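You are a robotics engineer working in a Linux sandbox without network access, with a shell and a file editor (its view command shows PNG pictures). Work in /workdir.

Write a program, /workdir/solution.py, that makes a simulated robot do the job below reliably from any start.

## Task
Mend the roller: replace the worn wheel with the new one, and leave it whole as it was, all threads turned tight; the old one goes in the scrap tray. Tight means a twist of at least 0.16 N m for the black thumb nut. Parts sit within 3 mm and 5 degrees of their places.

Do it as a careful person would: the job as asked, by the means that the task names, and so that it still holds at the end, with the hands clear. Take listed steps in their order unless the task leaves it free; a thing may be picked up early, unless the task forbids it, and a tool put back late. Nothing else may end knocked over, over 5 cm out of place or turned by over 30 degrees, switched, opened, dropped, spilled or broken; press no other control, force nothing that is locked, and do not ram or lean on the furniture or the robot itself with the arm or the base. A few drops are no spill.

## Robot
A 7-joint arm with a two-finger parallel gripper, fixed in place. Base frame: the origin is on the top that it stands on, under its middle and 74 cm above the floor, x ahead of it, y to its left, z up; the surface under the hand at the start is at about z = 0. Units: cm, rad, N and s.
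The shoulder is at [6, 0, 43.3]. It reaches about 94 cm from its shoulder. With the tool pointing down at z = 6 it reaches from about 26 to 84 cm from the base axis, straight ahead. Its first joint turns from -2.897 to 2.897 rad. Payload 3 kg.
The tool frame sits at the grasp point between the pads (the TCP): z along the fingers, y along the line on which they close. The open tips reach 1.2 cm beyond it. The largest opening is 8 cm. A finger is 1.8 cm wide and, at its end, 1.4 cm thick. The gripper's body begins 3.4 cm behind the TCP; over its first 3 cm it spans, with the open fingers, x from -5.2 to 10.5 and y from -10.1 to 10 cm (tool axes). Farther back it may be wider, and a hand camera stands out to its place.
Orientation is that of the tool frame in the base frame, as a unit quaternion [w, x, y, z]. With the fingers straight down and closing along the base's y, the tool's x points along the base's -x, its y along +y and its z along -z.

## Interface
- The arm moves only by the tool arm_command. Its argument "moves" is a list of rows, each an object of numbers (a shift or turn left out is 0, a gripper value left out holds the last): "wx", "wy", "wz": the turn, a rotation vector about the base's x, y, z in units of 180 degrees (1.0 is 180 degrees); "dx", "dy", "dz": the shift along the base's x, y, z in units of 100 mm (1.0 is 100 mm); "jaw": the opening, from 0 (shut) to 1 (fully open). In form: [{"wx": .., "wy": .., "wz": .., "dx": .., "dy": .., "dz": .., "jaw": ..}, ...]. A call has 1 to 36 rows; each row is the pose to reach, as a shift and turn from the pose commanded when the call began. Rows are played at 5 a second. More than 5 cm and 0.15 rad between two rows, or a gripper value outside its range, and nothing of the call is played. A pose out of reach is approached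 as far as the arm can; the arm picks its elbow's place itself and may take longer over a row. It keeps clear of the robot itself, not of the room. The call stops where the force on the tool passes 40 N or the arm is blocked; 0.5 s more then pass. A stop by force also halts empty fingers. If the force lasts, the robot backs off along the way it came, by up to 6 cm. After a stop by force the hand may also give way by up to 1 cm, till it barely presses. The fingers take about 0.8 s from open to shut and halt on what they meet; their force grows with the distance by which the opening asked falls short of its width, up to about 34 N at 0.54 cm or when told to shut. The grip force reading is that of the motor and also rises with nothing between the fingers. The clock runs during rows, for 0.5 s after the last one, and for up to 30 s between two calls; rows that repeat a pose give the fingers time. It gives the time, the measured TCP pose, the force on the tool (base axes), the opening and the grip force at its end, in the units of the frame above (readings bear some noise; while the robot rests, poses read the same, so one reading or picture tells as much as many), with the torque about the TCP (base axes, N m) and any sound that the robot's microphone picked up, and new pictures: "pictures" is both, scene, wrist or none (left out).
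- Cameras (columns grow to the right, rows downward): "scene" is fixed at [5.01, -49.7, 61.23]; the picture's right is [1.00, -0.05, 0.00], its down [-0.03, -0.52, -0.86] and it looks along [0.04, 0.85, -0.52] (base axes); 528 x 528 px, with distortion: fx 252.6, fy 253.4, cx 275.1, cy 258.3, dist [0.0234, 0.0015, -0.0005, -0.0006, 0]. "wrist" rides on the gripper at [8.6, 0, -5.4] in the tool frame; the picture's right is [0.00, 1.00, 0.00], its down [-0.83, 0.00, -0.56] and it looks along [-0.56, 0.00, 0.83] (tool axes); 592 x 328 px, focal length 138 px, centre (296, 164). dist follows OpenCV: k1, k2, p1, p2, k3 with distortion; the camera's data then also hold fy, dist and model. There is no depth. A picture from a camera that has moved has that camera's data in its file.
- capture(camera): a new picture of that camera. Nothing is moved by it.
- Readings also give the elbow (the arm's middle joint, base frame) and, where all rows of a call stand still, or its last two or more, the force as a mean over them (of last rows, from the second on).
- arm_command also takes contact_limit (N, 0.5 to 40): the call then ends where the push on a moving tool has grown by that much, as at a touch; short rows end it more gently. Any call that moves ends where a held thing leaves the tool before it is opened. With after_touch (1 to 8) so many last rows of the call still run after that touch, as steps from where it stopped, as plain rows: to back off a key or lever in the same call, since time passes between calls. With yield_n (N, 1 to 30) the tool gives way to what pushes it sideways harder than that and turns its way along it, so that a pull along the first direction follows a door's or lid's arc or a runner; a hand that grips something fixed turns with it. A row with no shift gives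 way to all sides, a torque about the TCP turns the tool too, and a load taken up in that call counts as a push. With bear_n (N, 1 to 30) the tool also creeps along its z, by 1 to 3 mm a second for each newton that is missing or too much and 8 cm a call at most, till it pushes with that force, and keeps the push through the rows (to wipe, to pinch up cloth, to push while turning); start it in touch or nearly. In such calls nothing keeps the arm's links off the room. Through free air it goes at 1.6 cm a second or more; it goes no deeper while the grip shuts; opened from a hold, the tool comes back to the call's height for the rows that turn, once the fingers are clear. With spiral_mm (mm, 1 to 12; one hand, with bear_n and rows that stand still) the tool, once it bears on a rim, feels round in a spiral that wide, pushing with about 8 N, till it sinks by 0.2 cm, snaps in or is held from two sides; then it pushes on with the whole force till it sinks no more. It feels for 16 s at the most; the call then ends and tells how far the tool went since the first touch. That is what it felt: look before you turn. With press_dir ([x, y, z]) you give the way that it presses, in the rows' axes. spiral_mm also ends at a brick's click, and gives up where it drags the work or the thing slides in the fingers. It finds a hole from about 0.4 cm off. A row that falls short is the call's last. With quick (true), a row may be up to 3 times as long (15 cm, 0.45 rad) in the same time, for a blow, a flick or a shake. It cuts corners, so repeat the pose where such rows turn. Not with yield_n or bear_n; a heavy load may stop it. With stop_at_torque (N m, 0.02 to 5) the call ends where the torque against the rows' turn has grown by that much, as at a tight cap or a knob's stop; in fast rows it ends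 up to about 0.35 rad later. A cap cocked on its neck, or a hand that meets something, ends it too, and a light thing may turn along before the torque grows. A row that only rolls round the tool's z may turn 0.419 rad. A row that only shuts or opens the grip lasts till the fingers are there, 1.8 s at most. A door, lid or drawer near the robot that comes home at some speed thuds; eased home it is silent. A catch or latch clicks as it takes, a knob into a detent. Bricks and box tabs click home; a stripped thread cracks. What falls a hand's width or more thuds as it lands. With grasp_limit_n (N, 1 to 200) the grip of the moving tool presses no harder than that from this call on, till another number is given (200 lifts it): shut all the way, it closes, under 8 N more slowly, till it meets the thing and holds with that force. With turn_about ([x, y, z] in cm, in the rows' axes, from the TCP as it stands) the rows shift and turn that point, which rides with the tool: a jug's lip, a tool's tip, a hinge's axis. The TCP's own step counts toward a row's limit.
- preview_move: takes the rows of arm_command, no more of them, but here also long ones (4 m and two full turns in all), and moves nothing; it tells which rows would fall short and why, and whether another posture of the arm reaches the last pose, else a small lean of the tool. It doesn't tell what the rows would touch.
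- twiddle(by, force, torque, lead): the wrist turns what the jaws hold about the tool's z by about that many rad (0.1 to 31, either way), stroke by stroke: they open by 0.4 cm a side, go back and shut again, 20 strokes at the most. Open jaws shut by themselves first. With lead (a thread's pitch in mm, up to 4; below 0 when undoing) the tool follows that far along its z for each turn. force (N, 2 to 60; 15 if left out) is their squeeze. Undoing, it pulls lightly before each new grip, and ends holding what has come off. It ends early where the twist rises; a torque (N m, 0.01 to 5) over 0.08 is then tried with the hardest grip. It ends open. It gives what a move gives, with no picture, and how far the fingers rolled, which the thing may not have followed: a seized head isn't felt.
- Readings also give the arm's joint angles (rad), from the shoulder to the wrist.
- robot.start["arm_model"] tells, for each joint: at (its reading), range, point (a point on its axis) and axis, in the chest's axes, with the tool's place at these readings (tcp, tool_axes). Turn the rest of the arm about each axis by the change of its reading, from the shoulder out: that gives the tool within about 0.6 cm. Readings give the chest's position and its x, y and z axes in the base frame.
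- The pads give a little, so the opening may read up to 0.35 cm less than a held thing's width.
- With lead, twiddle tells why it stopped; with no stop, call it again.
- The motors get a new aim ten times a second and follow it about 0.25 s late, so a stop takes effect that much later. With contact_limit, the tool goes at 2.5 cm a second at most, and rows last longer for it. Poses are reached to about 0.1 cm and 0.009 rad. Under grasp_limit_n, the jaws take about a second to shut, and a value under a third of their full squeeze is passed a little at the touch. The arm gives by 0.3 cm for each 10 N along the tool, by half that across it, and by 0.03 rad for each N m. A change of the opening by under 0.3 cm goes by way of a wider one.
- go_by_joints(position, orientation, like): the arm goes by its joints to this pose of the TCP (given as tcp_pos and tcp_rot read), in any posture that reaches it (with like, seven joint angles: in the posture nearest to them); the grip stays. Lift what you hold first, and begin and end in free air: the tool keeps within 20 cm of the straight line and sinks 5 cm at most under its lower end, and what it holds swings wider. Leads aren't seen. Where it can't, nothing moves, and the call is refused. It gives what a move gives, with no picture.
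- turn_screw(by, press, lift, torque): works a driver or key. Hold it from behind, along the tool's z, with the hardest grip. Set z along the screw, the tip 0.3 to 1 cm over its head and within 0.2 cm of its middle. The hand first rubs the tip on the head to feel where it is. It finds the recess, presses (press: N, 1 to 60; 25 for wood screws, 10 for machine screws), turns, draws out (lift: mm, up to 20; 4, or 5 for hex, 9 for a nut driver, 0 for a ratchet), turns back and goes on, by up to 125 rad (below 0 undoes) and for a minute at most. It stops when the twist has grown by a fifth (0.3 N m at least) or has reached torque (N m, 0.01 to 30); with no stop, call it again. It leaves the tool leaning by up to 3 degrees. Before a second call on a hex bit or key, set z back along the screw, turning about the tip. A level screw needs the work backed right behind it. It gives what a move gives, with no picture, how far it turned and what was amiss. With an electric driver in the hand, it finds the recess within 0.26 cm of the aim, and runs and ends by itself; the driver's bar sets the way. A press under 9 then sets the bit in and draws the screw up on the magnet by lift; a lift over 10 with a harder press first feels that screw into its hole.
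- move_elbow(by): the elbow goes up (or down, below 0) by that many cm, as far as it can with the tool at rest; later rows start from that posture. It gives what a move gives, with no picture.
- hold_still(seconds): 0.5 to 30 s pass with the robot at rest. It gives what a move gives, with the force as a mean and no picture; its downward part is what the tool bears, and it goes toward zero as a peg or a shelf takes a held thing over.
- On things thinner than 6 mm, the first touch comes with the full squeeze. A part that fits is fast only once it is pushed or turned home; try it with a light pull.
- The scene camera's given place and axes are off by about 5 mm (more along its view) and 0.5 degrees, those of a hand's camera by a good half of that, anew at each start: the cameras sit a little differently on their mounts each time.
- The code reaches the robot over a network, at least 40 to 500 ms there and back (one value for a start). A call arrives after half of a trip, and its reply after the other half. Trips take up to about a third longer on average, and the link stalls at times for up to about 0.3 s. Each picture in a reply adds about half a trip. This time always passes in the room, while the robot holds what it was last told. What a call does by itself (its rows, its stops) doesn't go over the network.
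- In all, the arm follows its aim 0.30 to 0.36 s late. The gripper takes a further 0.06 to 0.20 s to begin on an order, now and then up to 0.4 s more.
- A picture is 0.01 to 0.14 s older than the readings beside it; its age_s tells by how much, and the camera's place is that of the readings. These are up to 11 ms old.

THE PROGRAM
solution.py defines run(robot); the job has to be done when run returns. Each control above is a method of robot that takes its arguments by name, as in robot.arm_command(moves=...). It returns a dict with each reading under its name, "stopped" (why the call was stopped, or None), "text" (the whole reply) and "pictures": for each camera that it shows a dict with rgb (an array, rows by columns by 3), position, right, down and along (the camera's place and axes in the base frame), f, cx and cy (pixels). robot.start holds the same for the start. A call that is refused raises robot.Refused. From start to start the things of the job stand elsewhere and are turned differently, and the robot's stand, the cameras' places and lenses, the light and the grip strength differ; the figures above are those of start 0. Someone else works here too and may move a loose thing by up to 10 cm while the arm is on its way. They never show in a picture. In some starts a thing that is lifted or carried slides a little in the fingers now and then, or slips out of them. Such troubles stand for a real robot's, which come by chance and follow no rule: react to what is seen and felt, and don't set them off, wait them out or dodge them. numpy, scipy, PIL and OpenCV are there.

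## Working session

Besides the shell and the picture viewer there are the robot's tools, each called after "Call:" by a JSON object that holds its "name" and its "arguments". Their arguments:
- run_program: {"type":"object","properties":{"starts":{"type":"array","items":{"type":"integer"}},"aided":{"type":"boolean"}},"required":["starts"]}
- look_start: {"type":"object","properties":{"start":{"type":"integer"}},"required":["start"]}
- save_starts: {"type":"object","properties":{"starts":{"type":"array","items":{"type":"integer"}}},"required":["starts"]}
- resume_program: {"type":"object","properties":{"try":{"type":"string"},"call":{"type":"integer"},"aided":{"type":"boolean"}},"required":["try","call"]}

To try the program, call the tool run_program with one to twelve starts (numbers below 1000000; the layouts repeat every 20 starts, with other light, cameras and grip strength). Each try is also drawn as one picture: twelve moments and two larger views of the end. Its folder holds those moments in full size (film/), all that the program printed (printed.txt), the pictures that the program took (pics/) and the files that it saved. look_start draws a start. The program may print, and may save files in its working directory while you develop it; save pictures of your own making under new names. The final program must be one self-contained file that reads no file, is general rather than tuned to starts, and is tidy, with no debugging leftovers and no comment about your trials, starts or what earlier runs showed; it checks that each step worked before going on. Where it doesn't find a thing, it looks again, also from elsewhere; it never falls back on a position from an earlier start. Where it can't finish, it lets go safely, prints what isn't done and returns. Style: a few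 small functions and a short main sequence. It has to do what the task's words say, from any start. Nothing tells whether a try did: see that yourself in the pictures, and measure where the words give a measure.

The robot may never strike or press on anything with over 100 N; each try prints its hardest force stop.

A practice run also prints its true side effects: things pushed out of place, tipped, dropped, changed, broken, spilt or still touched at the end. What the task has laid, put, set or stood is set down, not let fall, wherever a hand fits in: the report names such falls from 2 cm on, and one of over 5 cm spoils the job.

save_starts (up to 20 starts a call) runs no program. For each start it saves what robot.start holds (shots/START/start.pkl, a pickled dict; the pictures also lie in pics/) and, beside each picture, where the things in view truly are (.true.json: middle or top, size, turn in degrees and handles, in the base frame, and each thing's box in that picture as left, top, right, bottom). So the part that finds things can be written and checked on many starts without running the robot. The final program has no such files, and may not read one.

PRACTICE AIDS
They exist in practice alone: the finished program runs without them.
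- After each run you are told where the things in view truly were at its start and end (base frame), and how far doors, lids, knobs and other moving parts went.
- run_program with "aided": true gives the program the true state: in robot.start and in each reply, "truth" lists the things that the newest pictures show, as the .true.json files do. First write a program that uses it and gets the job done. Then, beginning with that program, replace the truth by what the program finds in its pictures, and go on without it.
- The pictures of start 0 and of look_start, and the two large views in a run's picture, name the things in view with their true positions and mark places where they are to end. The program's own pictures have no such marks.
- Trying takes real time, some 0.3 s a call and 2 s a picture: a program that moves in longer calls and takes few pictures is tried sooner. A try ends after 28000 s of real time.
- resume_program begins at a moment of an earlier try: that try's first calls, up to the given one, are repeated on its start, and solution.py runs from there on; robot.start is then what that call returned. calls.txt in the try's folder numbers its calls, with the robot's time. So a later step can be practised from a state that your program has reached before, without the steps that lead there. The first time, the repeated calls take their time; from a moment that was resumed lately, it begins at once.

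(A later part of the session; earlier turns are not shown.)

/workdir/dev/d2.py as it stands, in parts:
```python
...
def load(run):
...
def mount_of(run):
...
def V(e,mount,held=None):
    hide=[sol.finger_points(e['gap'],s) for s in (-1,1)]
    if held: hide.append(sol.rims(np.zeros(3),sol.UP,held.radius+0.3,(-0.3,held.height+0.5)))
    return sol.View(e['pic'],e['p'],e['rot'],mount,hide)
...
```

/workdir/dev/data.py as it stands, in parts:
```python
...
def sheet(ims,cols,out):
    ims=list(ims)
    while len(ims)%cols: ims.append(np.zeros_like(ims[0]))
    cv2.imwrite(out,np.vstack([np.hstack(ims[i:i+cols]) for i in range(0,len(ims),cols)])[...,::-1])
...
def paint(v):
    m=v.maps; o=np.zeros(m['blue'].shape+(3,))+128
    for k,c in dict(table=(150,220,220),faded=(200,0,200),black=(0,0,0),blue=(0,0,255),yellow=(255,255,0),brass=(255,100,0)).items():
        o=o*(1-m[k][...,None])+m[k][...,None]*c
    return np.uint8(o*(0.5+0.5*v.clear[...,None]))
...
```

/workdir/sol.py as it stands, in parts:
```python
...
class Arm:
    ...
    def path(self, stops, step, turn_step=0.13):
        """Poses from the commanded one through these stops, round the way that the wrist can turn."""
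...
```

```bash
cd /workdir && for s in 0 3; do awk '/HOOK dropped worn/{c++} c>=1' runs/021_start$s/log.txt | grep -v travel | cut -c1-130 | grep -E "PIC|loose|part|PRINT" | head -32; done
```

```text
PRINT Setback: gremlin.
100 fetch>find>vantages>look_at>look PIC
    part worn wheel 1 [52.75 21.42  1.3 ] tilt 9 match 0.00
    part worn wheel 1 [44.71 36.77  1.3 ] tilt 56 match 0.00
    part worn wheel 1 [43.52 38.07  1.3 ] tilt 42 match 0.00
    part worn wheel 1 [49.56 22.81  1.3 ] tilt 35 match 0.00
102 fetch>find>vantages>look_at>look PIC
    part worn wheel 1 [25.28 53.43  1.3 ] tilt 55 match 0.73
    part worn wheel 1 [ 58.24 -24.98   1.3 ] tilt 72 match 0.00
    part worn wheel 1 [52.69 21.41  1.3 ] tilt 16 match 0.00
    part worn wheel 1 [44.9  36.82  1.3 ] tilt 60 match 0.00
105 fetch>find>inspect>look_at>look PIC
107 fetch>find>inspect>look_at>look PIC
    loose worn wheel 2 [23.16 54.8   2.48] tilt 131 match 0.96
115 fetch>pick_up>look PIC
    part worn wheel 3 [23.93 53.32  6.77] tilt 158 match 0.11
PRINT Setback: the worn wheel is no longer where it lay.
120 fetch>find>vantages>look_at>look PIC
    part worn wheel 1 [55.48 20.8   1.3 ] tilt 32 match 0.43
    part worn wheel 1 [75.45 21.57  1.3 ] tilt 10 match 0.49
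    part worn wheel 1 [52.2  26.12  1.3 ] tilt 13 match 0.00
    part worn wheel 1 [43.6  38.62  1.3 ] tilt 53 match 0.00
122 fetch>find>inspect>look_at>look PIC
124 fetch>find>inspect>look_at>look PIC
    loose worn wheel 2 [55.55 20.9   1.06] tilt 13 match 0.00
126 fetch>find>inspect>look_at>look PIC
    loose worn wheel 2 [53.8  21.46  0.93] tilt 12 match 0.00
129 fetch>find>inspect>look_at>look PIC
    loose worn wheel 2 [53.83 21.91  1.18] tilt 13 match 0.00
131 fetch>find>inspect>look_at>look PIC
    loose worn wheel 2 [53.81 22.13  1.43] tilt 14 match 0.00
133 fetch>find>inspect>look_at>look PIC
PRINT Setback: gremlin.
103 fetch>find>vantages>look_at>look PIC
    part worn wheel 1 [43.92 73.6   1.3 ] tilt 37 match 0.75
    part worn wheel 1 [43.93 73.59  1.3 ] tilt 39 match 0.75
    part worn wheel 1 [44.86 44.04  1.3 ] tilt 55 match 0.00
    part worn wheel 1 [43.51 45.2   1.3 ] tilt 45 match 0.00
105 fetch>find>inspect>look_at>look PIC
107 fetch>find>inspect>look_at>look PIC
    loose worn wheel 2 [43.97 70.79  2.33] tilt 86 match 0.80
114 fetch>pick_up>look PIC
    part worn wheel 3 [43.96 71.95  2.56] tilt 93 match 0.00
PRINT Setback: the worn wheel is no longer where it lay.
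119 fetch>find>vantages>look_at>look PIC
    part worn wheel 1 [44.68 72.02  1.3 ] tilt 23 match 0.73
    part worn wheel 1 [27.4  67.76  1.3 ] tilt 22 match 1.00
    part worn wheel 1 [44.1  45.86  1.3 ] tilt 59 match 0.53
    part worn wheel 1 [43.19 45.68  1.3 ] tilt 76 match 0.00
120 fetch>find>inspect>look_at>look PIC
122 fetch>find>inspect>look_at>look PIC
    loose worn wheel 2 [43.97 70.74  2.44] tilt 86 match 0.81
129 fetch>pick_up>look PIC
    part worn wheel 3 [44.02 71.87  2.65] tilt 98 match 0.00
PRINT Setback: the worn wheel is no longer where it lay.
134 fetch>find>vantages>look_at>look PIC
    part worn wheel 1 [44.57 72.04  1.3 ] tilt 15 match 0.71
    part worn wheel 1 [27.47 67.64  1.3 ] tilt 32 match 1.00
    part worn wheel 1 [44.12 45.86  1.3 ] tilt 58 match 0.52
    part worn wheel 1 [43.16 45.68  1.3 ] tilt 76 match 0.00
135 fetch>find>inspect>look_at>look PIC
137 fetch>find>inspect>look_at>look PIC
    loose worn wheel 2 [43.93 70.74  2.43] tilt 87 match 0.81
144 fetch>pick_up>look PIC
```

```bash
cd /workdir && python3 - <<'E'
import sys; sys.path.insert(0,'/workdir/dev')
from d2 import *
ims=[]
for run,ns in (('runs/021_start0',(102,107,115)),('runs/021_start3',(107,114))):
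    E,L=load(run); ax,m=mount_of(run)
    for n in ns: ims+=[E[n]['pic']['rgb'],paint(V(E[n],m))]
sheet(ims,2,'v/a.png')
E
```

```text
(no output)
```

View /workdir/v/a.png

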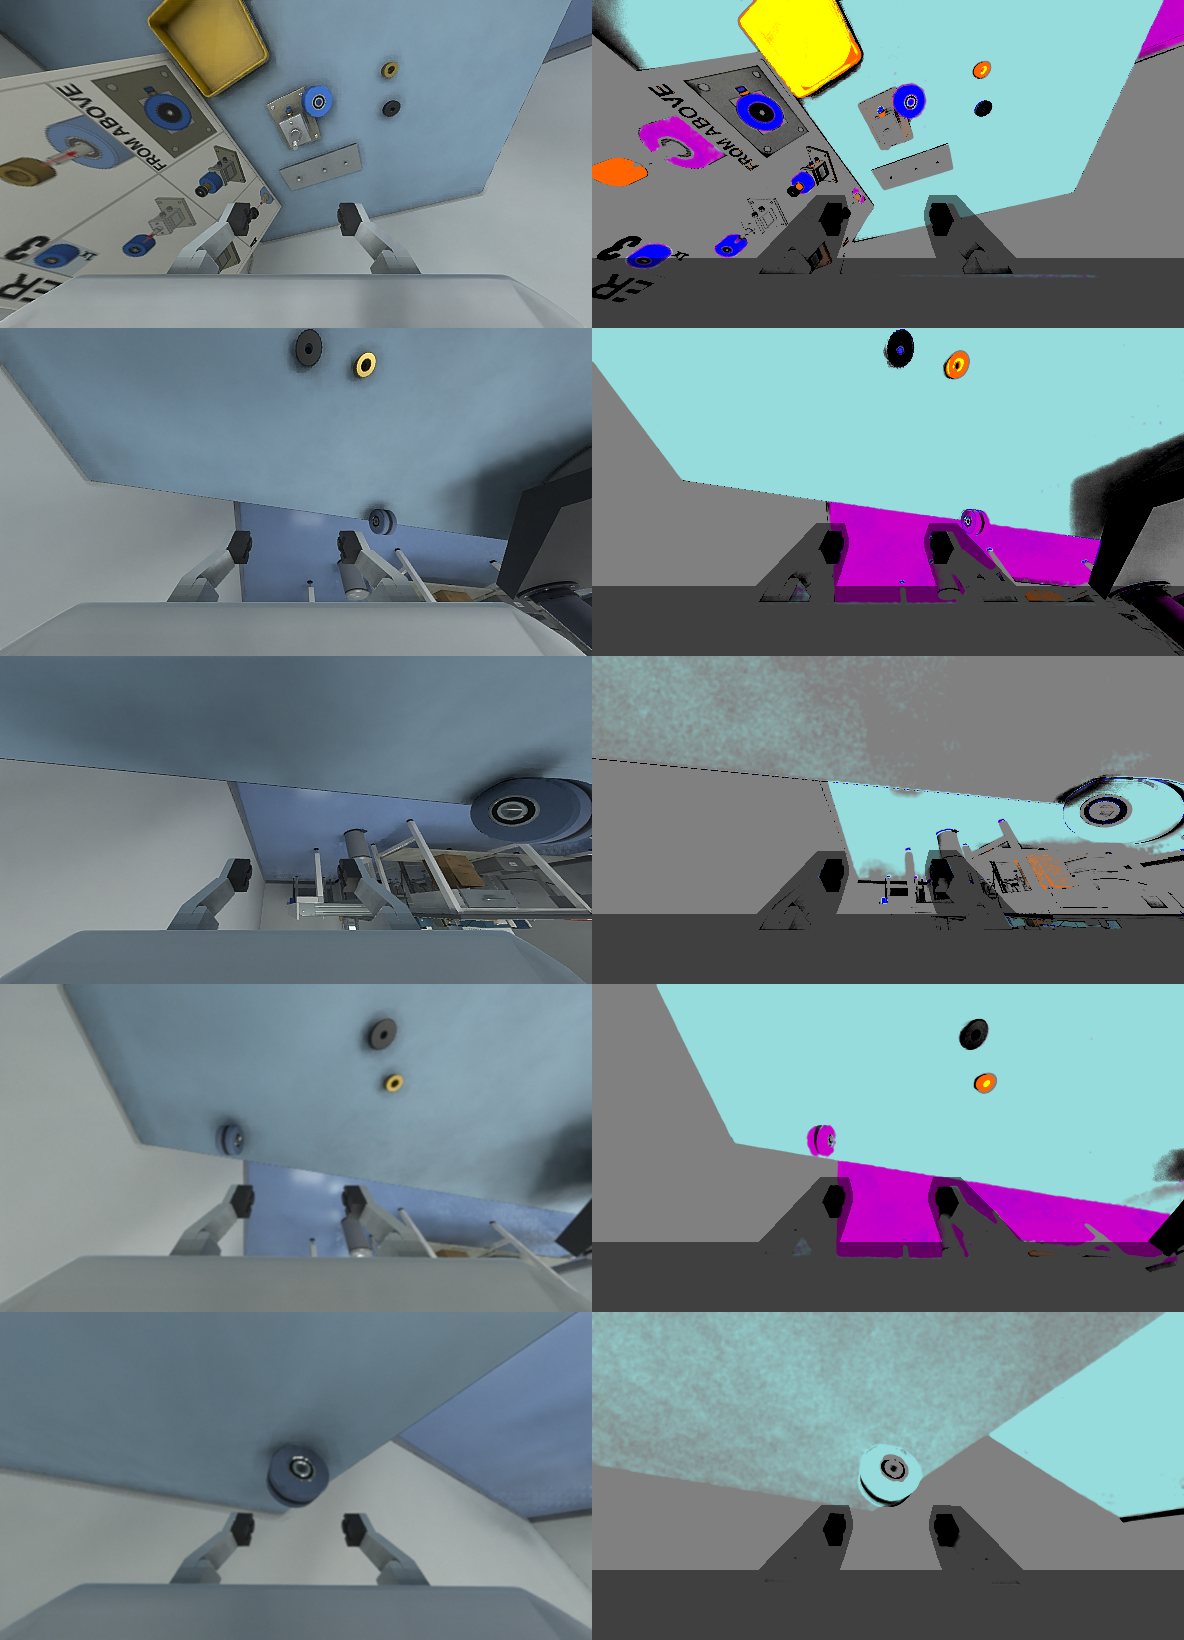

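```bash
cd /workdir && awk '/HOOK dropped worn/{c++} c>=1' runs/021_start2/log.txt | grep -v travel | cut -c1-130 | grep -E "loose|wheel 3|PRINT" | head -14; awk '/HOOK dropped worn/{c++} c>=1' runs/021_start7/log.txt | grep -v travel | cut -c1-150 | grep -E "loose|wheel 3|PRINT|stopped|close_on" | head -24; awk '/HOOK dropped/{c++} c>=1' runs/021_start12/log.txt | cut -c1-150 | grep -E "loose.*match 0.[5-9]|nut 3|PRINT" -B1| grep -v "^--" | head -30
```

```text
PRINT Setback: gremlin.
    loose worn wheel 2 [67.17 56.83  2.33] tilt 91 match 0.83
    part worn wheel 3 [67.2  56.83  2.29] tilt 87 match 0.82
PRINT Setback: the fingers missed the worn wheel.
    loose worn wheel 2 [67.12 56.93  2.36] tilt 92 match 0.82
PRINT Setback: the place is out of reach.
    loose worn wheel 2 [67.09 56.9   2.42] tilt 92 match 0.82
PRINT Setback: the place is out of reach.
    loose worn wheel 2 [67.17 56.86  2.38] tilt 90 match 0.84
PRINT Setback: the place is out of reach.
    loose worn wheel 2 [67.06 56.86  2.44] tilt 93 match 0.81
PRINT Setback: the place is out of reach.
    loose worn wheel 2 [67.07 56.88  2.43] tilt 92 match 0.83
PRINT Setback: the place is out of reach.
PRINT Setback: gremlin.
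    loose worn wheel 2 [71.03  7.35  2.2 ] tilt 52 match 0.82
    part worn wheel 3 [70.92  7.41  2.55] tilt 53 match 0.81
196 fetch>pick_up>grip>close_on 1 598.1 [71.16, 7.66, 4.19] gap 3.18 F [3.0, 4.1, 9.0]  
197 fetch>pick_up>grip>close_on>open 1 600.4 [71.17, 7.7, 4.23] gap 6.84 F [-0.1, 0.2, 0.1]  
PRINT Setback: the fingers missed the worn wheel.
    loose worn wheel 2 [71.7   8.68  2.17] tilt 90 match 0.84
    part worn wheel 3 [71.72  8.67  2.33] tilt 89 match 0.84
215 fetch>pick_up 13 641.1 [71.61, 8.79, 4.38] gap 6.84 F [-1.1, 0.1, 1.2]  stopped in row 10: the force on the tool changed by as much 
PRINT Setback: the fingers met something beside the worn wheel.
    loose worn wheel 2 [71.66  8.65  2.2 ] tilt 91 match 0.82
    part worn wheel 3 [71.73  8.66  2.2 ] tilt 89 match 0.82
232 fetch>pick_up 13 676.8 [71.7, 9.47, 4.19] gap 6.83 F [0.3, 0.8, 1.9]  stopped in row 10: the force on the tool changed by as much 
PRINT Setback: the fingers met something beside the worn wheel.
    loose worn wheel 2 [71.73  8.65  2.06] tilt 91 match 0.83
    part worn wheel 3 [71.7   8.7   2.27] tilt 88 match 0.83
250 fetch>pick_up>grip>close_on 1 717.5 [71.56, 8.83, 3.37] gap 2.61 F [-0.6, -0.5, 0.4]  
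251 fetch>pick_up>grip>close_on>open 1 719.3 [71.56, 8.83, 3.36] gap 6.87 F [0.3, 0.6, 0.5]  
PRINT Setback: the fingers missed the worn wheel.
    loose worn wheel 2 [71.68  8.66  2.16] tilt 91 match 0.81
    part worn wheel 3 [71.7   8.69  2.34] tilt 89 match 0.80
269 fetch>pick_up 13 761.6 [71.57, 8.88, 4.38] gap 6.86 F [0.5, -0.1, 1.4]  stopped in row 9: the force on the tool changed by as much a
PRINT Setback: the fingers met something beside the worn wheel.
    loose worn wheel 2 [71.32  8.75  3.06] tilt 85 match 0.83
37  hold_still 261.0 [29.64, 52.17, 17.99] gap 4.57 F [-0.2, -0.7, 0.2]  
PRINT Setback: gremlin.
70 fetch>find>inspect>look_at>look PIC
    loose thumb nut 2 [12.13 10.5   4.78] tilt 90 match 0.85
130 fetch>pick_up>first_in_reach>reaches PREVIEW would fall short: row 5, 6, 7 (row 5: joint 4 at its end (1 is at the shoulder); short by 2.2 cm and 
PRINT Setback: the place is out of reach.
187 fetch>find>inspect>look_at>look PIC
    loose thumb nut 2 [12.88 20.17  6.61] tilt 90 match 0.58
252 fetch>pick_up>first_in_reach>reaches PREVIEW would fall short: row 3, 4 (row 3: joint 1, 4 at its end (1 is at the shoulder); short by 6.6 cm and 
PRINT Setback: the place is out of reach.
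287 fetch>find>inspect>look_at>travel>travel 15 652.4 [32.6, 51.4, 17.01] gap 4.57 F [-0.4, -0.6, 0.0]  
PRINT Setback: the hand fell short of its aim.
308 fetch>find>inspect>look_at>travel>travel 15 713.2 [32.85, 51.5, 16.86] gap 4.57 F [-0.4, -0.5, 0.0]  
PRINT Setback: the hand fell short of its aim.
324 fetch>find>vantages>look_at>travel>travel 5 758.9 [20.82, 29.28, 19.72] gap 4.57 F [-0.2, -0.4, 0.0]  
PRINT Setback: the hand fell short of its aim.
345 fetch>find>inspect>look_at>travel>travel 15 813.2 [31.9, 51.61, 17.01] gap 4.57 F [-0.1, -0.3, -0.8]  
PRINT Setback: the hand fell short of its aim.
367 fetch>find>inspect>look_at>travel>travel 15 874.1 [32.62, 51.3, 17.13] gap 4.57 F [0.1, 0.6, 0.2]  
PRINT Setback: the hand fell short of its aim.
PRINT Stopped, as the hand fell short of its aim. Not done: take off the thumb nut; take off the collar; put the worn wheel in the scrap tray; fit the
368 withdraw>rise 7 875.5 [33.03, 51.33, 23.11] gap 4.57 F [0.5, 0.2, 0.0]  
PRINT Setback: the hand fell short of its aim.
```

```bash
cd /workdir && wc -l src/*.py && cat src/a_head.py src/b_view.py
```

```text
   61 src/a_head.py
  113 src/b_view.py
  192 src/c_fit.py
  150 src/d_bench.py
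  116 src/e_arm.py
  365 src/f_job.py
  997 total
"""Mend the centring roller: take off nut, collar and worn wheel, fit the new wheel, rebuild.

Lengths are in cm in the robot's base frame, whose z = 0 is the table top; angles are in rad.
"""
from collections import namedtuple
from functools import lru_cache
from itertools import product

import cv2
import numpy as np
from scipy import ndimage, optimize
from scipy.spatial.transform import Rotation

# Every part is a ring. foot: radius of its lower end (the nut has a hub there); shown: the ends,
# from its middle, of the rim that a camera sees; hole: radius of the differently coloured middle
# of its face; seat: height of its middle on the roller; grip: how far over its middle it is held.
Part = namedtuple("Part", "name colour radius foot height shown hole seat grip")
NUT = Part("thumb nut", "black", 1.5, 0.7, 1.4, (-0.25, 0.65), 0.0, 11.6, 0.75)
COLLAR = Part("brass collar", "brass", 1.1, 1.1, 1.2, (-0.42, 0.6), 0.0, 10.2, 0.8)
WORN = Part("worn wheel", "faded or black", 2.6, 2.6, 2.6, (-1.15, 1.3), 1.3, 8.3, 1.05)
NEW = WORN._replace(name="new wheel", colour="blue")

Pose = namedtuple("Pose", "centre axis match")
Tray = namedtuple("Tray", "centre yaw match")

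TIP = 12.2                           # height of the axle's tip
THREAD = 0.73                        # the nut's way from the start of its thread to its seat
PITCH = 1.25                         # mm
THREAD_TURN = 2 * np.pi * THREAD * 10 / PITCH
ROLLER_BODY = (3.5, 6.8)             # radius and height of what carries the axle
LEDGES = (6.9, 9.6, 10.8)            # heights at which a part may come to rest on the roller
TRAY_SIZE = np.array([13.0, 11.0, 3.0])
TRAY_FLOOR = 0.4
LEAFLET_SLOPE = 0.55                 # how far a leaflet's face recedes for each cm of height
TIGHT = 0.26                         # N m
CARRY = 17.0                         # TCP height at which a held part clears the roller
SURVEY = 32.0                        # TCP height that clears the leaflets too
TRIES = 8
CELL = 0.4                           # grid step of the top views
UP = np.array([0.0, 0.0, 1.0])
UNKNOWN = np.zeros(3)                # the axis of a part that may lie any way

HAND = [((-2.6, 2.6), (-10.1, 10.1), (-9.4, -3.4)),      # palm, as spans along the tool's x, y and z
        ((-4.5, 4.5), (-10.2, 10.2), (-12.0, -9.4)),     # plate
        ((-6.0, 6.0), (-6.0, 6.0), (-28.0, -12.0)),      # wrist
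        ((-5.2, 0.0), (-1.7, 1.7), (-9.4, -4.4)),        # bracket
        ((0.0, 10.8), (-1.3, 1.3), (-9.4, -4.8))]        # camera


class Setback(Exception):
    """A step went wrong in a way that another try may mend."""


class Slip(Setback):
    """The held part has left the fingers."""


class Trouble(Exception):
    """The job cannot go on."""


# ---------------------------------------------------------------- pictures

def ramp(value, zero, one):
    return np.clip((value - zero) / (one - zero), 0, 1)


def contrast(image):
    """How far each pixel is above what lies round it."""
    return image + 2.5 - cv2.medianBlur(np.uint8(np.clip(64 * (image + 2.5), 0, 255)), 61) / 64


def colour_maps(rgb, clear):
    """How much each pixel has each colour of the job (0 to 1), judged against gripper and table."""
    rows, cols = clear.shape
    rgb = np.float32(rgb) + 4
    gripper_body = rgb[int(0.9 * rows):, cols // 4:3 * cols // 4]
    shade = rgb / np.median(gripper_body.reshape(-1, 3), 0)
    level = np.log(shade)
    light = level.mean(-1)
    blue = level[..., 2] - level[..., 0]
    green = level[..., 1] - (level[..., 0] + level[..., 2]) / 2
    calm_blue, calm_green = (cv2.GaussianBlur(c, (0, 0), 1.0) for c in (blue, green))
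    bluish = ramp(calm_blue, 0.09, 0.16) * ramp(calm_blue, 0.55, 0.42)
    table_greens = calm_green[bluish * clear * ramp(light, -0.7, -0.5) > 0.9]
    greener = calm_green - (np.median(table_greens) if len(table_greens) > 2000 else 0.02)
    faded = bluish * ramp(greener, -0.012, -0.035)
    glossy_black = ramp(contrast(light), -0.38, -0.58) * ramp(calm_blue, 0.22, 0.12)
    black = np.maximum(ramp(light, -0.7, -1.1), glossy_black) * ramp(abs(calm_blue), 0.5, 0.25)
    brassy = ramp(blue, 0.1, -0.35) * ramp(green, 0.03, 0.09) * ramp(calm_green, 0.36, 0.28)
    return {
        "light": shade.mean(-1),
        "black": black,
        "blue": ramp(blue, 0.35, 0.8),
        "brass": brassy * ramp(abs(contrast(blue)), 0.12, 0.28),
        "yellow": ramp(blue, -0.2, -0.6) * ramp(green, 0.05, 0.15),
        "faded": faded,
        "faded or black": np.maximum(faded, black),
        "table": bluish * ramp(greener, -0.04, -0.015) * ramp(light, -0.9, -0.7),
    }


def lattice(x, y, z):
    return np.array([[a, b, c] for a in x for b in y for c in z], float)


def grid(middle, reach, height, step=CELL):
    steps = np.arange(-reach, reach + step / 2, step)
    x, y = np.meshgrid(middle[0] + steps, middle[1] + steps, indexing="ij")
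    return np.dstack([x, y, np.full_like(x, height)])


def distance(points, place):
    """Distance seen from above."""
    return np.linalg.norm(points[..., :2] - place[:2], axis=-1)


def finger_points(gap, side):
    pad = lattice((-0.9, 0.9), side * (gap / 2 + np.array([0.0, 1.4])), (-0.9, 1.2))
    stem = lattice((-1.1, 1.1), side * (gap / 2 + np.array([0.3, 2.8])), (-3.4,))
    return np.vstack([pad, stem])


class View:
    """A wrist picture as colour maps; hiding: the solids, in the tool frame, that block the sight."""

    def __init__(self, picture, tool_pos, tool_rot, mount, hiding):
        self.picture, self.tool_pos, self.tool_rot = picture, tool_pos, tool_rot
        self.set_mount(mount)
        hidden = np.zeros(picture["rgb"].shape[:2], np.uint8)
        hidden[int(0.8 * len(hidden)):] = 1
        for solid in hiding:
            outline = self.project(tool_pos + tool_rot.apply(solid))
            cv2.fillConvexPoly(hidden, cv2.convexHull(np.int32(outline.round())), 1)
        self.clear = 1 - np.float32(cv2.dilate(hidden, np.ones((9, 9))))
        self.maps = colour_maps(picture["rgb"], self.clear)

    def set_mount(self, mount):
        """mount: the camera's place in the tool frame, then the turn by which its given axes are off."""
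        given = np.array([self.picture[name] for name in ("right", "down", "along")]).T
        self.place = self.tool_pos + self.tool_rot.apply(mount[:3])
        self.axes = given @ Rotation.from_rotvec(mount[3:]).as_matrix()

    def project(self, points):
        seen, pic = (points - self.place) @ self.axes, self.picture
        return pic["f"] * seen[..., :2] / np.maximum(seen[..., 2:], 1e-3) + [pic["cx"] - 0.5, pic["cy"] - 0.5]

    def sample(self, colour, points):
        """That colour at a grid of points in space; 0 where the camera doesn't show them."""
        pixels = np.float32(np.clip(self.project(points), -9, 9999))
        image = self.clear if colour is None else self.clear * self.maps[colour]
        return cv2.remap(image, pixels, None, cv2.INTER_LINEAR)


def ring_kernel(inner, outer, step=CELL):
    reach = int(outer / step) + 1
    radius = step * np.hypot(*np.mgrid[-reach:reach + 1, -reach:reach + 1])
    return np.uint8((radius >= inner) & (radius <= outer))


def ring_mean(top_view, inner, outer, step=CELL):
    ring = ring_kernel(inner, outer, step)
    return cv2.filter2D(top_view, -1, ring / ring.sum())


def best_cell(score):
    return np.unravel_index(score.argmax(), score.shape)


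def solve(residuals, start):
    return optimize.least_squares(lambda change: residuals(start + change), np.zeros(len(start)), x_scale=0.1,
                                  loss="soft_l1", f_scale=0.4, xtol=1e-3, ftol=1e-4, max_nfev=25).x + start
```

```bash
cd /workdir && cat src/c_fit.py src/d_bench.py
```

```text
# ---------------------------------------------------------------- finding the parts

CIRCLE = np.array([[np.cos(a), np.sin(a)] for a in np.linspace(0, 2 * np.pi, 48, endpoint=False)])


def square_to(axis):
    """Two unit vectors at right angles to the axis and to each other."""
    return np.linalg.svd(axis[None])[2][1:]


def rims(centre, axis, radius, levels):
    rim = centre + radius * CIRCLE @ square_to(axis)
    return np.vstack([rim + level * axis for level in levels])


def depth(part, axis):
    """How far a part with this axis reaches below its middle."""
    edges = (part.radius, part.height / 2), (part.radius, part.shown[0]), (part.foot, -part.height / 2)
    return max(radius * np.hypot(*axis[:2]) - level * axis[2] for radius, level in edges)


def underside(part, pose):
    return pose.centre[2] - depth(part, pose.axis)


def tilt(part, axis, up=UP):
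    """The angle by which a part is off its right way up; only the nut has a wrong one."""
    cosine = up @ axis
    return np.arccos(np.clip(cosine if part == NUT else abs(cosine), -1, 1))


def outside(reaches, shape):
    """Distance in px from the convex outline of the shape, below 0 inside.

    reaches: how far each pixel lies along each direction of CIRCLE."""
    return (reaches - (CIRCLE @ shape.T).max(1, keepdims=True)).max(0)


class Patch:
    """The pixels round a part in one view, to compare with the part drawn at a trial pose."""

    def __init__(self, view, part, centre, axis, border):
        self.view, self.part = view, part
        shape = view.project(rims(centre, axis, part.radius, part.shown))
        size = view.clear.shape[::-1]
        low, high = (np.clip(np.int32(b), 0, size) for b in (shape.min(0) - border, shape.max(0) + border + 1))
        cols, rows = pixels = np.mgrid[low[0]:high[0], low[1]:high[1]].reshape(2, -1)
        keep = (view.clear[rows, cols] > 0) & (outside(CIRCLE @ pixels, shape) < border)
        self.reaches = CIRCLE @ pixels[:, keep]
        self.seen = view.maps[part.colour][rows[keep], cols[keep]]
        self.area = cv2.contourArea(cv2.convexHull(np.float32(shape)))

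    def drawn(self, centre, axis, swell):
        def cover(radius, levels, margin):
            shape = self.view.project(rims(centre, axis, radius, levels))
            return 0.5 - 0.5 * np.tanh(outside(self.reaches, shape) - margin)

        part = self.part
        drawn = cover(part.radius, part.shown, swell)
        if part.foot < part.radius:
            drawn = np.maximum(drawn, cover(part.foot, (-part.height / 2, 0.0), swell))
        if part.hole:
            drawn *= 1 - cover(part.hole, [np.sign(axis @ (self.view.place - centre)) * part.height / 2], -swell)
        return drawn

    def match(self, centre, axis, swell=0.0):
        """Overlap of the drawn and the seen part, 0 to 1; 0 where it is mostly out of sight."""
        drawn = self.drawn(centre, axis, swell)
        if drawn.sum() <= 0.4 * self.area:
            return 0.0
        return np.minimum(drawn, self.seen).sum() / np.maximum(drawn, self.seen).sum()


def fit_part(part, views, centre, axis=UP, spread=(2, 2, 0.6), slant=0.2):
    """The pose that explains the views best, near a guess that is good to about these spreads.

    Only a wheel shows its slant well enough; the small parts keep theirs and may only turn."""
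    scale = np.r_[spread, slant, slant, 0.4]
    sideways = square_to(axis) if part.hole else np.array([np.cross(UP, axis), np.zeros(3)])

    def unpack(values):
        change = values * np.minimum(scale, 1)
        up = axis + change[3:5] @ sideways
        return centre + change[:3], up / np.linalg.norm(up), change[5]

    def residuals(values):
        errors = [patch.drawn(*unpack(values)) - patch.seen for patch in patches]
        return np.concatenate(errors + [0.5 * values / np.maximum(scale, 1)])

    values = np.zeros(6)
    for border in (7, 3):
        patches = [Patch(view, part, *unpack(values)[:2], border) for view in views]
        values = solve(residuals, values)
    middle, up, swell = unpack(values)
    return Pose(middle, up, min(Patch(view, part, middle, up, 4).match(middle, up, swell) for view in views))


def fit_loose(part, views, foot, expected):
    """Fit a part that lies about on this point, flat, on its side or upside down; expected: its likely axis."""
    axes = [UP] + [np.r_[way, 0.0] for way in CIRCLE[:24:6]]
    if part == NUT:
        axes += [-axis for axis in axes]
    poses = [fit_part(part, views, foot + UP * depth(part, axis), axis) for axis in axes]
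    return max(poses, key=lambda pose: pose.match + 0.04 * np.cos(tilt(part, pose.axis, expected))
               - 0.15 * abs(underside(part, pose) - foot[2]))


def likeness(view, part, points):
    """For each point of a level grid, how well the top of the part lying there would show."""
    top = view.sample(part.colour, points)
    return ring_mean(top, 1.1 * part.hole, 0.85 * part.radius) - ring_mean(top, part.radius + 0.4, part.radius + 1.2)


def peaks(score, points, least):
    """The places of the local maxima of a top view, the highest first."""
    tops = (score == ndimage.maximum_filter(score, int(4 / CELL))) & (score > least)
    return points[tops][np.argsort(-score[tops])]


# ---------------------------------------------------------------- finding the roller and the tray

def spot_roller(views, near):
    """The place where at least two views show the black nut over the worn wheel, or None."""
    points, wheel_tops = grid(near, 28, TIP), grid(near, 28, WORN.seat + WORN.height / 2)
    scores = [np.minimum(likeness(view, NUT, points),
                         1.5 * ring_mean(view.sample("faded", wheel_tops), 1.7, WORN.radius)) for view in views]
    for place in peaks(np.sort(scores, 0)[-2], points, 0.2):
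        tips = [tip for tip in (axle_tip(view, place) for view in views) if tip is not None]
        if len(tips) >= 2:
            return np.median(tips, 0)[:2]
    return None


def axle_tip(view, near):
    """Where the view shows the axle's bright tip in the dark nut, close to this place; or None."""
    step = 0.05
    points = grid(near, 3.5, TIP, step)
    light = view.sample("light", points)
    shine = ring_mean(light, 0, 0.25, step) - cv2.dilate(light, ring_kernel(0.8, 1.1, step))
    shine[distance(points, near) > 2] = 0
    best = best_cell(shine)
    if shine[best] < 0.08:
        return None
    weight = ramp(light, light[best] - 0.7 * shine[best], light[best] - 0.2 * shine[best])
    weight *= distance(points, points[best]) < 0.7
    return np.tensordot(weight, points, 2) / weight.sum()


def calibrate(views, near, mount):
    """The axle's place and the camera's true mount, from views of the tip from several sides."""
    scale = np.array([1, 1, 1, 0.02, 0.02, 0.02])
    tips = [axle_tip(view, near) for view in views]
    sightings = [(view, view.project(tip)) for view, tip in zip(views, tips) if tip is not None]

    def misses(values):
        for view in views:
            view.set_mount(mount + values[2:] * scale)
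        return np.ravel([view.project(np.r_[near + values[:2], TIP]) - pixel for view, pixel in sightings])

    values = solve(lambda values: np.r_[misses(values), values[2:]], np.zeros(8))
    if np.sum(np.abs(misses(values)).reshape(-1, 2).max(1) < 1.0) < len(views) - 1:
        raise Setback("the views of the axle disagree")
    return near + values[:2], mount + values[2:] * scale


def tray_outline(points, centre, yaw):
    """Distance of the points from the outer rim of a tray standing so; below 0 inside."""
    axes = np.array([[np.cos(yaw), np.sin(yaw)], [-np.sin(yaw), np.cos(yaw)]])
    return (np.abs((points[..., :2] - centre) @ axes.T) - TRAY_SIZE[:2] / 2).max(-1)


def find_tray(view, near, reach):
    """The best place for the yellow tray within reach of this place; its match is about 1 if seen whole."""
    foot, rim = grid(near, reach + 9, 0.0), grid(near, reach + 9, TRAY_SIZE[2])
    yellow, shown = (np.minimum(view.sample(colour, foot), view.sample(colour, rim)) for colour in ("yellow", None))
    found = []
    for yaw in np.arange(0, np.pi, np.pi / 18):
        edge = tray_outline(grid((0, 0), 24 * CELL, 0.0), np.zeros(2), yaw)
        inside, around = np.float32(edge < 0), np.float32((edge > 0) & (edge < 1.5))
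        score = (cv2.filter2D(yellow, -1, inside - around) - 0.3 * cv2.filter2D(shown - yellow, -1, inside))
        found.append(Tray(foot[best_cell(score)][:2], yaw, score.max() / inside.sum()))
    tray = max(found, key=lambda tray: tray.match)
    edge = (abs(tray_outline(foot, tray.centre, tray.yaw)) < 2) & (shown > 0.9)

    def misses(change):
        outline = tray_outline(foot[edge], tray.centre + change[:2], tray.yaw + change[2] / 6)
        return np.r_[0.5 - 0.5 * np.tanh(outline / 0.3) - yellow[edge], 0.3 * change]

    change = solve(misses, np.zeros(3))
    return Tray(tray.centre + change[:2], tray.yaw + change[2] / 6, tray.match)


# ---------------------------------------------------------------- room for the hand

def clearance(free):
    return CELL * ndimage.distance_transform_edt(free)


def bearing(place):
    return np.arctan2(place[1], place[0])


def at_height(place, height):
    return np.r_[place[:2], height]


def down(yaw, lean=0.0):
    """Fingers down, their tips leaning toward yaw; the camera is on the side away from yaw."""
    return Rotation.from_euler("yz", [np.pi - lean, yaw])


def erect(rot):
    """This orientation without its lean."""
    return down(bearing(rot.apply([0, 1, 0])) - np.pi / 2)


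@lru_cache
def hand_shape(gap):
    """The hand in the tool frame: its boxes (spans along x, y, z), and points on them."""
    boxes = HAND + [((-0.9, 0.9), side * (gap / 2 + np.array([0.0, thick])), span) for side in (-1, 1)
                    for thick, span in ((1.4, (-0.9, 1.2)), (2.1, (-2.2, -0.9)), (2.8, (-3.4, -2.2)))]
    return np.array(boxes), np.vstack([lattice(*(np.linspace(*span, 3) for span in box)) for box in boxes])


def opening(part):
    return 2 * part.radius + 1.6


def grasp_point(part, pose, rot, offset):
    """The TCP that takes the part this far off the pads' middle, the tips just off what it lies on."""
    tcp, fingers = pose.centre - rot.apply([offset, 0, part.grip]), rot.apply(UP)
    tips = (tcp + rot.apply(finger_points(0.0, 1)))[:, 2].min()
    return tcp + fingers / fingers[2] * max(0.0, max(0.0, underside(part, pose)) + 0.25 - tips)


def rest_point(part, held, rot, foot):
    """The TCP at which a part, whose pose in the tool frame is held, stands on this point."""
    return foot + UP * depth(part, rot.apply(held.axis)) - rot.apply(held.centre)


def cheapest_first(ways):
    return [way[1:] for way in sorted(ways, key=lambda way: way[0])]


TURNS = np.arange(-12, 12) * np.pi / 12          # of the hand, from facing away from the base
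GRASP_LEANS = (0.0, 0.2, 0.4, -0.3, -0.6, -0.8)
REST_LEANS = np.arange(-21, 7) * 0.05
REST_UPS = np.array([down(0.0, lean).inv().apply(UP) for lean in REST_LEANS])


class Bench:
    """What stands round the roller. room: how far each place is from walls, leaflets and edges."""

    def __init__(self, views, axle, tray):
        self.axle, self.tray, self.stack = axle, tray, [WORN, COLLAR, NUT]
        self.points = grid(axle, 52, 0.0)
        bare = np.max([view.sample("table", self.points) for view in views], 0) > 0.5
        patches, _ = ndimage.label(cv2.morphologyEx(np.uint8(bare), cv2.MORPH_OPEN, ring_kernel(0, 0.9)))
        bare = patches == np.bincount(patches[patches > 0], minlength=2).argmax()
        low = bare | (distance(self.points, axle) < 7) | (tray_outline(self.points, tray.centre, tray.yaw) < 1)
        self.room = clearance(clearance(~low) < 7) - 7
        self.handy = 22 - abs(distance(self.points, np.zeros(2)) - 54)
        self.yard = self.free_place(bare, axle, 9)
        self.look_alikes = {part: self.coloured_like(part, views) for part in self.stack}

    def coloured_like(self, part, views):
        """Top view of what has the colour of a part that is still on the roller."""
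        seen, shown = (sum(view.sample(colour, self.points + UP) for view in views) for colour in (part.colour, None))
        alike = (seen > 0.5 * shown + 0.2) & (distance(self.points, self.axle) > 8)
        return clearance(~alike) < 1.2

    def room_at(self, points):
        cells = (np.atleast_2d(points)[:, :2] - self.points[0, 0, :2]) / CELL
        return ndimage.map_coordinates(self.room, cells.T, order=1, mode="nearest")

    def free_place(self, bare, near, wanted):
        """A place of bare table, near this one, where the hand can work all round."""
        space = np.minimum.reduce([clearance(bare), self.room - 7, distance(self.points, self.axle) - 10, self.handy])
        best = best_cell(np.minimum(space, wanted) - 0.3 * distance(self.points, near))
        if space[best] < 3:
            raise Setback("there is no free place on the table")
        return self.points[best]

    def turning_place(self, near):
        """The nearest place over which the hand can turn and lean."""
        away = np.where((self.room > 11.5) & (self.handy > 4), distance(self.points, near), np.inf)
        return near if away.min() < 1 else self.points[best_cell(-away)]

    def solids(self):
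        """Points on the roller, on the parts that it bears, and on the tray's walls."""
        foot, yaw = at_height(self.axle, 0.0), Rotation.from_rotvec(self.tray.yaw * UP)
        walls = np.c_[CIRCLE / abs(CIRCLE).max(1, keepdims=True), np.ones(len(CIRCLE))] * TRAY_SIZE / [2, 2, 1]
        walls = at_height(self.tray.centre, 0.0) + yaw.apply(walls)
        columns = [ROLLER_BODY, (0.4, TIP)] + [(part.radius, part.seat + part.height / 2) for part in self.stack]
        return np.vstack([walls, walls - 1.5 * UP] + [rims(foot, UP, radius, top - np.arange(0, 7, 2))[::2]
                                                      for radius, top in columns])

    def crowding(self, tcp, rot, gap, view):
        """A cost for the hand coming near to what stands here, or down on what the view shows lying about.

        What bounds the room may be a leaflet, which leans back, or a wall, which doesn't."""
        boxes, points = hand_shape(gap)
        beyond = abs(rot.inv().apply(self.solids() - tcp)[:, None] - boxes.mean(-1)) - np.ptp(boxes, axis=-1) / 2
        points = tcp + rot.apply(points)
        room, heights = self.room_at(points), points[:, 2]
        gaps = np.array([beyond.max(-1).min(), (room + LEAFLET_SLOPE * heights).min(), room.min()])
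        tips = np.array([tcp + rot.apply(finger_points(gap, side)[1:8:2]) for side in (-1, 1)])
        under_tips = np.mean(view.sample(None, tips) - view.sample("table", tips) + 3 * view.sample("blue", tips))
        ground, low = points[None] * [1, 1, 0] + UP, (heights < 3.6) & (distance(points, tcp) > 6.5)
        under_body = (view.sample(None, ground) - view.sample("table", ground))[0] @ low
        return np.maximum(0, 1 - gaps) ** 2 @ [3, 3, 0.15] + 0.4 * under_tips + 0.3 * under_body

    def holds(self, part, pose, view, tried):
        """All ways (TCP, orientation) to take a part from this pose and get it level, the best first."""
        ways = []
        for turn, lean in product(TURNS, GRASP_LEANS):
            rot = down(bearing(pose.centre) + turn, lean)
            axis = rot.inv().apply(pose.axis)
            cost = 8 * axis[1] ** 2 + 3 * tilt(part, axis, REST_UPS).min() + 1.2 * abs(lean) + 0.05 * abs(turn)
            cost += sum(3 * ramp((rot * old.inv()).magnitude(), 0.6, 0.0) for old in tried)
            placings = []
            for offset in (0.0, -0.5, 0.5):
                tcp = grasp_point(part, pose, rot, offset)
                weak = 0.6 * abs(offset) + 2.5 * (pose.centre - tcp) @ rot.apply(UP)
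                placings.append((cost + weak + self.crowding(tcp, rot, opening(part), view), tcp, rot))
            ways.append(min(placings, key=lambda way: way[0]))
        return cheapest_first(ways)

    def rests(self, part, held, foot, view):
        """All ways (TCP, orientation) to set a held part on this point as level as may be, the best first."""
        hand, ways = hand_shape(opening(part))[1], []
        for lean in REST_LEANS[np.argsort(tilt(part, held.axis, REST_UPS))]:
            rot = down(0.0, lean)
            if (rest_point(part, held, rot, np.zeros(3)) + rot.apply(hand))[:, 2].min() > -0.4:
                break
        for turn in TURNS:
            rot = down(bearing(foot) + turn, lean)
            tcp = rest_point(part, held, rot, foot)
            ways.append((self.crowding(tcp, rot, opening(part), view) + 0.05 * abs(turn), tcp, rot))
        return cheapest_first(ways)
```

```bash
cd /workdir && cat src/e_arm.py
```

```text
# ---------------------------------------------------------------- the arm

class Arm:
    """Moves to poses of the base frame, and notices when what it holds is gone. aim: the commanded pose."""

    def __init__(self, robot):
        self.robot, self.held = robot, None
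        self.read(robot.start)
        self.roll_middle = np.mean(robot.start["arm_model"]["range"][-1])
        camera = robot.start["pictures"]["wrist"]["position"]
        self.mount = np.r_[self.rot.inv().apply(camera - self.pos), 0, 0, 0]

    def read(self, reply, aim=None):
        """Take in a reply; aim: the pose now commanded, if the call has run as it was given."""
        self.reply, self.stopped, self.gap = reply, reply["stopped"] or "", reply["finger_gap"]
        self.pos = np.array(reply["tcp_pos"], float)
        self.rot = Rotation.from_quat(np.roll(reply["tcp_rot"], -1))
        if aim is not None and "on the row's line" in self.stopped:
            way = aim[0] - self.aim[0]
            self.aim = self.aim[0] + way * (way @ (self.pos - self.aim[0])) / max(way @ way, 1e-9), self.aim[1]
        elif aim is None or self.stopped or "out of reach" in reply["text"]:
            self.aim = self.pos, self.rot
        else:
            self.aim = aim
        if self.held and ("left the tool" in self.stopped or not self.has(self.held)):
            part, self.held = self.held, None
            raise Slip(f"the {part.name} left the fingers")

    def has(self, part):
        return abs(self.gap + 0.1 - 2 * part.radius) < 0.5 and self.reply["grip_force"] > 5

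    def path(self, stops, step, turn_step=0.13):
        """Poses from the commanded one through these stops, round the way that the wrist can turn."""
        poses, roll = [], self.reply["joint angles"][-1]
        for (start, start_rot), (pos, rot) in zip([self.aim] + stops, stops):
            change = rot * start_rot.inv()
            spin = 2 * np.arctan2(*change.as_quat()[2:])
            roll += bearing(pos) - bearing(start) - spin
            whole_turns = 2 * np.pi * np.round((roll - self.roll_middle) / (2 * np.pi))
            spin, roll = spin + whole_turns, roll - whole_turns
            swing = (Rotation.from_rotvec(-spin * UP) * change).as_rotvec()
            count = int(max(np.linalg.norm(pos - start) / step, (abs(spin) + np.linalg.norm(swing)) / turn_step)) + 1
            poses += [(start + (pos - start) * t, Rotation.from_rotvec(spin * t * UP) * Rotation.from_rotvec(swing * t)
                       * start_rot) for t in np.arange(1, count + 1) / count]
        return poses

    def rows(self, poses):
        start, start_rot = self.aim
        return [dict(zip(("dx", "dy", "dz", "wx", "wy", "wz"),
                         map(float, np.r_[(pos - start) / 10, (rot * start_rot.inv()).as_rotvec() / np.pi])))
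                for pos, rot in poses]

    def reaches(self, stops):
        return "every row is in reach" in self.robot.preview_move(moves=self.rows(self.path(stops, 15.0, 0.5)))["text"]

    def feel(self, pos, rot=None, step=3.0, **options):
        """Move straight to a pose; tell whether something stopped the tool on the way."""
        poses = self.path([(pos, self.aim[1] if rot is None else rot)], step)
        poses += poses[-1:] * 2
        while poses:
            leg, poses = poses[:23], poses[23:]
            self.read(self.robot.arm_command(moves=self.rows(leg), **options), leg[-1])
            if self.aim is not leg[-1]:
                break
        return bool(self.stopped)

    def move(self, pos, rot=None, step=3.0, **options):
        """Move through free air. A slow move that ends off its aim shows that the aim has drifted."""
        if self.feel(pos, rot, step, **options):
            raise Setback(f"the hand was stopped: {self.stopped}")
        miss = np.linalg.norm(self.pos - pos)
        if miss > (0.18 if step <= 0.5 else 0.8):
            self.aim = self.pos, self.aim[1]
        if miss > 0.8 or (rot is not None and (rot * self.rot.inv()).magnitude() > 0.1):
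            raise Setback("the hand fell short of its aim")

    def rise(self, height, **options):
        if self.aim[0][2] < height - 0.1:
            self.move(at_height(self.aim[0], height), **options)

    def untwist(self, place):
        """If the wrist has turned over, go by the joints to the usual posture, high over this place."""
        if abs(self.reply["joint angles"][4]) > 2.3:
            self.feel(self.aim[0] + 8 * UP)
            self.read(self.robot.go_by_joints(position=at_height(place, SURVEY).tolist(),
                                              orientation=np.roll(down(bearing(place)).as_quat(), 1).tolist(),
                                              like=[float(bearing(place)), 0.2, 0.0, 2.2, 0.0, 0.7, 0.0]))

    def work(self, control, **options):
        """Run a control that moves the tool by itself; gives the reason why it stopped."""
        self.read(control(**options))
        return self.stopped

    def open(self, gap):
        self.held = None
        self.read(self.robot.arm_command(moves=[{"jaw": min(1.0, gap / 8)}]), self.aim)

    def close_on(self, part):
        self.read(self.robot.arm_command(moves=[{"jaw": 0.0}], grasp_limit_n=25), self.aim)
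        if self.stopped or not self.has(part):
            self.open(opening(part))
            raise Setback(f"the fingers missed the {part.name}")
        self.held = part

    def look(self):
        hiding = [finger_points(self.gap, side) for side in (-1, 1)]
        if self.held:
            hiding.append(rims(np.zeros(3), UP, self.held.radius + 0.6, (-0.3, self.held.height + 0.8)))
        picture = self.robot.capture(camera="wrist")["pictures"]["wrist"]
        return View(picture, self.pos, self.rot, self.mount, hiding)

    def look_from(self, place, height, turn=0.0):
        self.move(at_height(place, height), down(bearing(place) + turn))
        return self.look()
```

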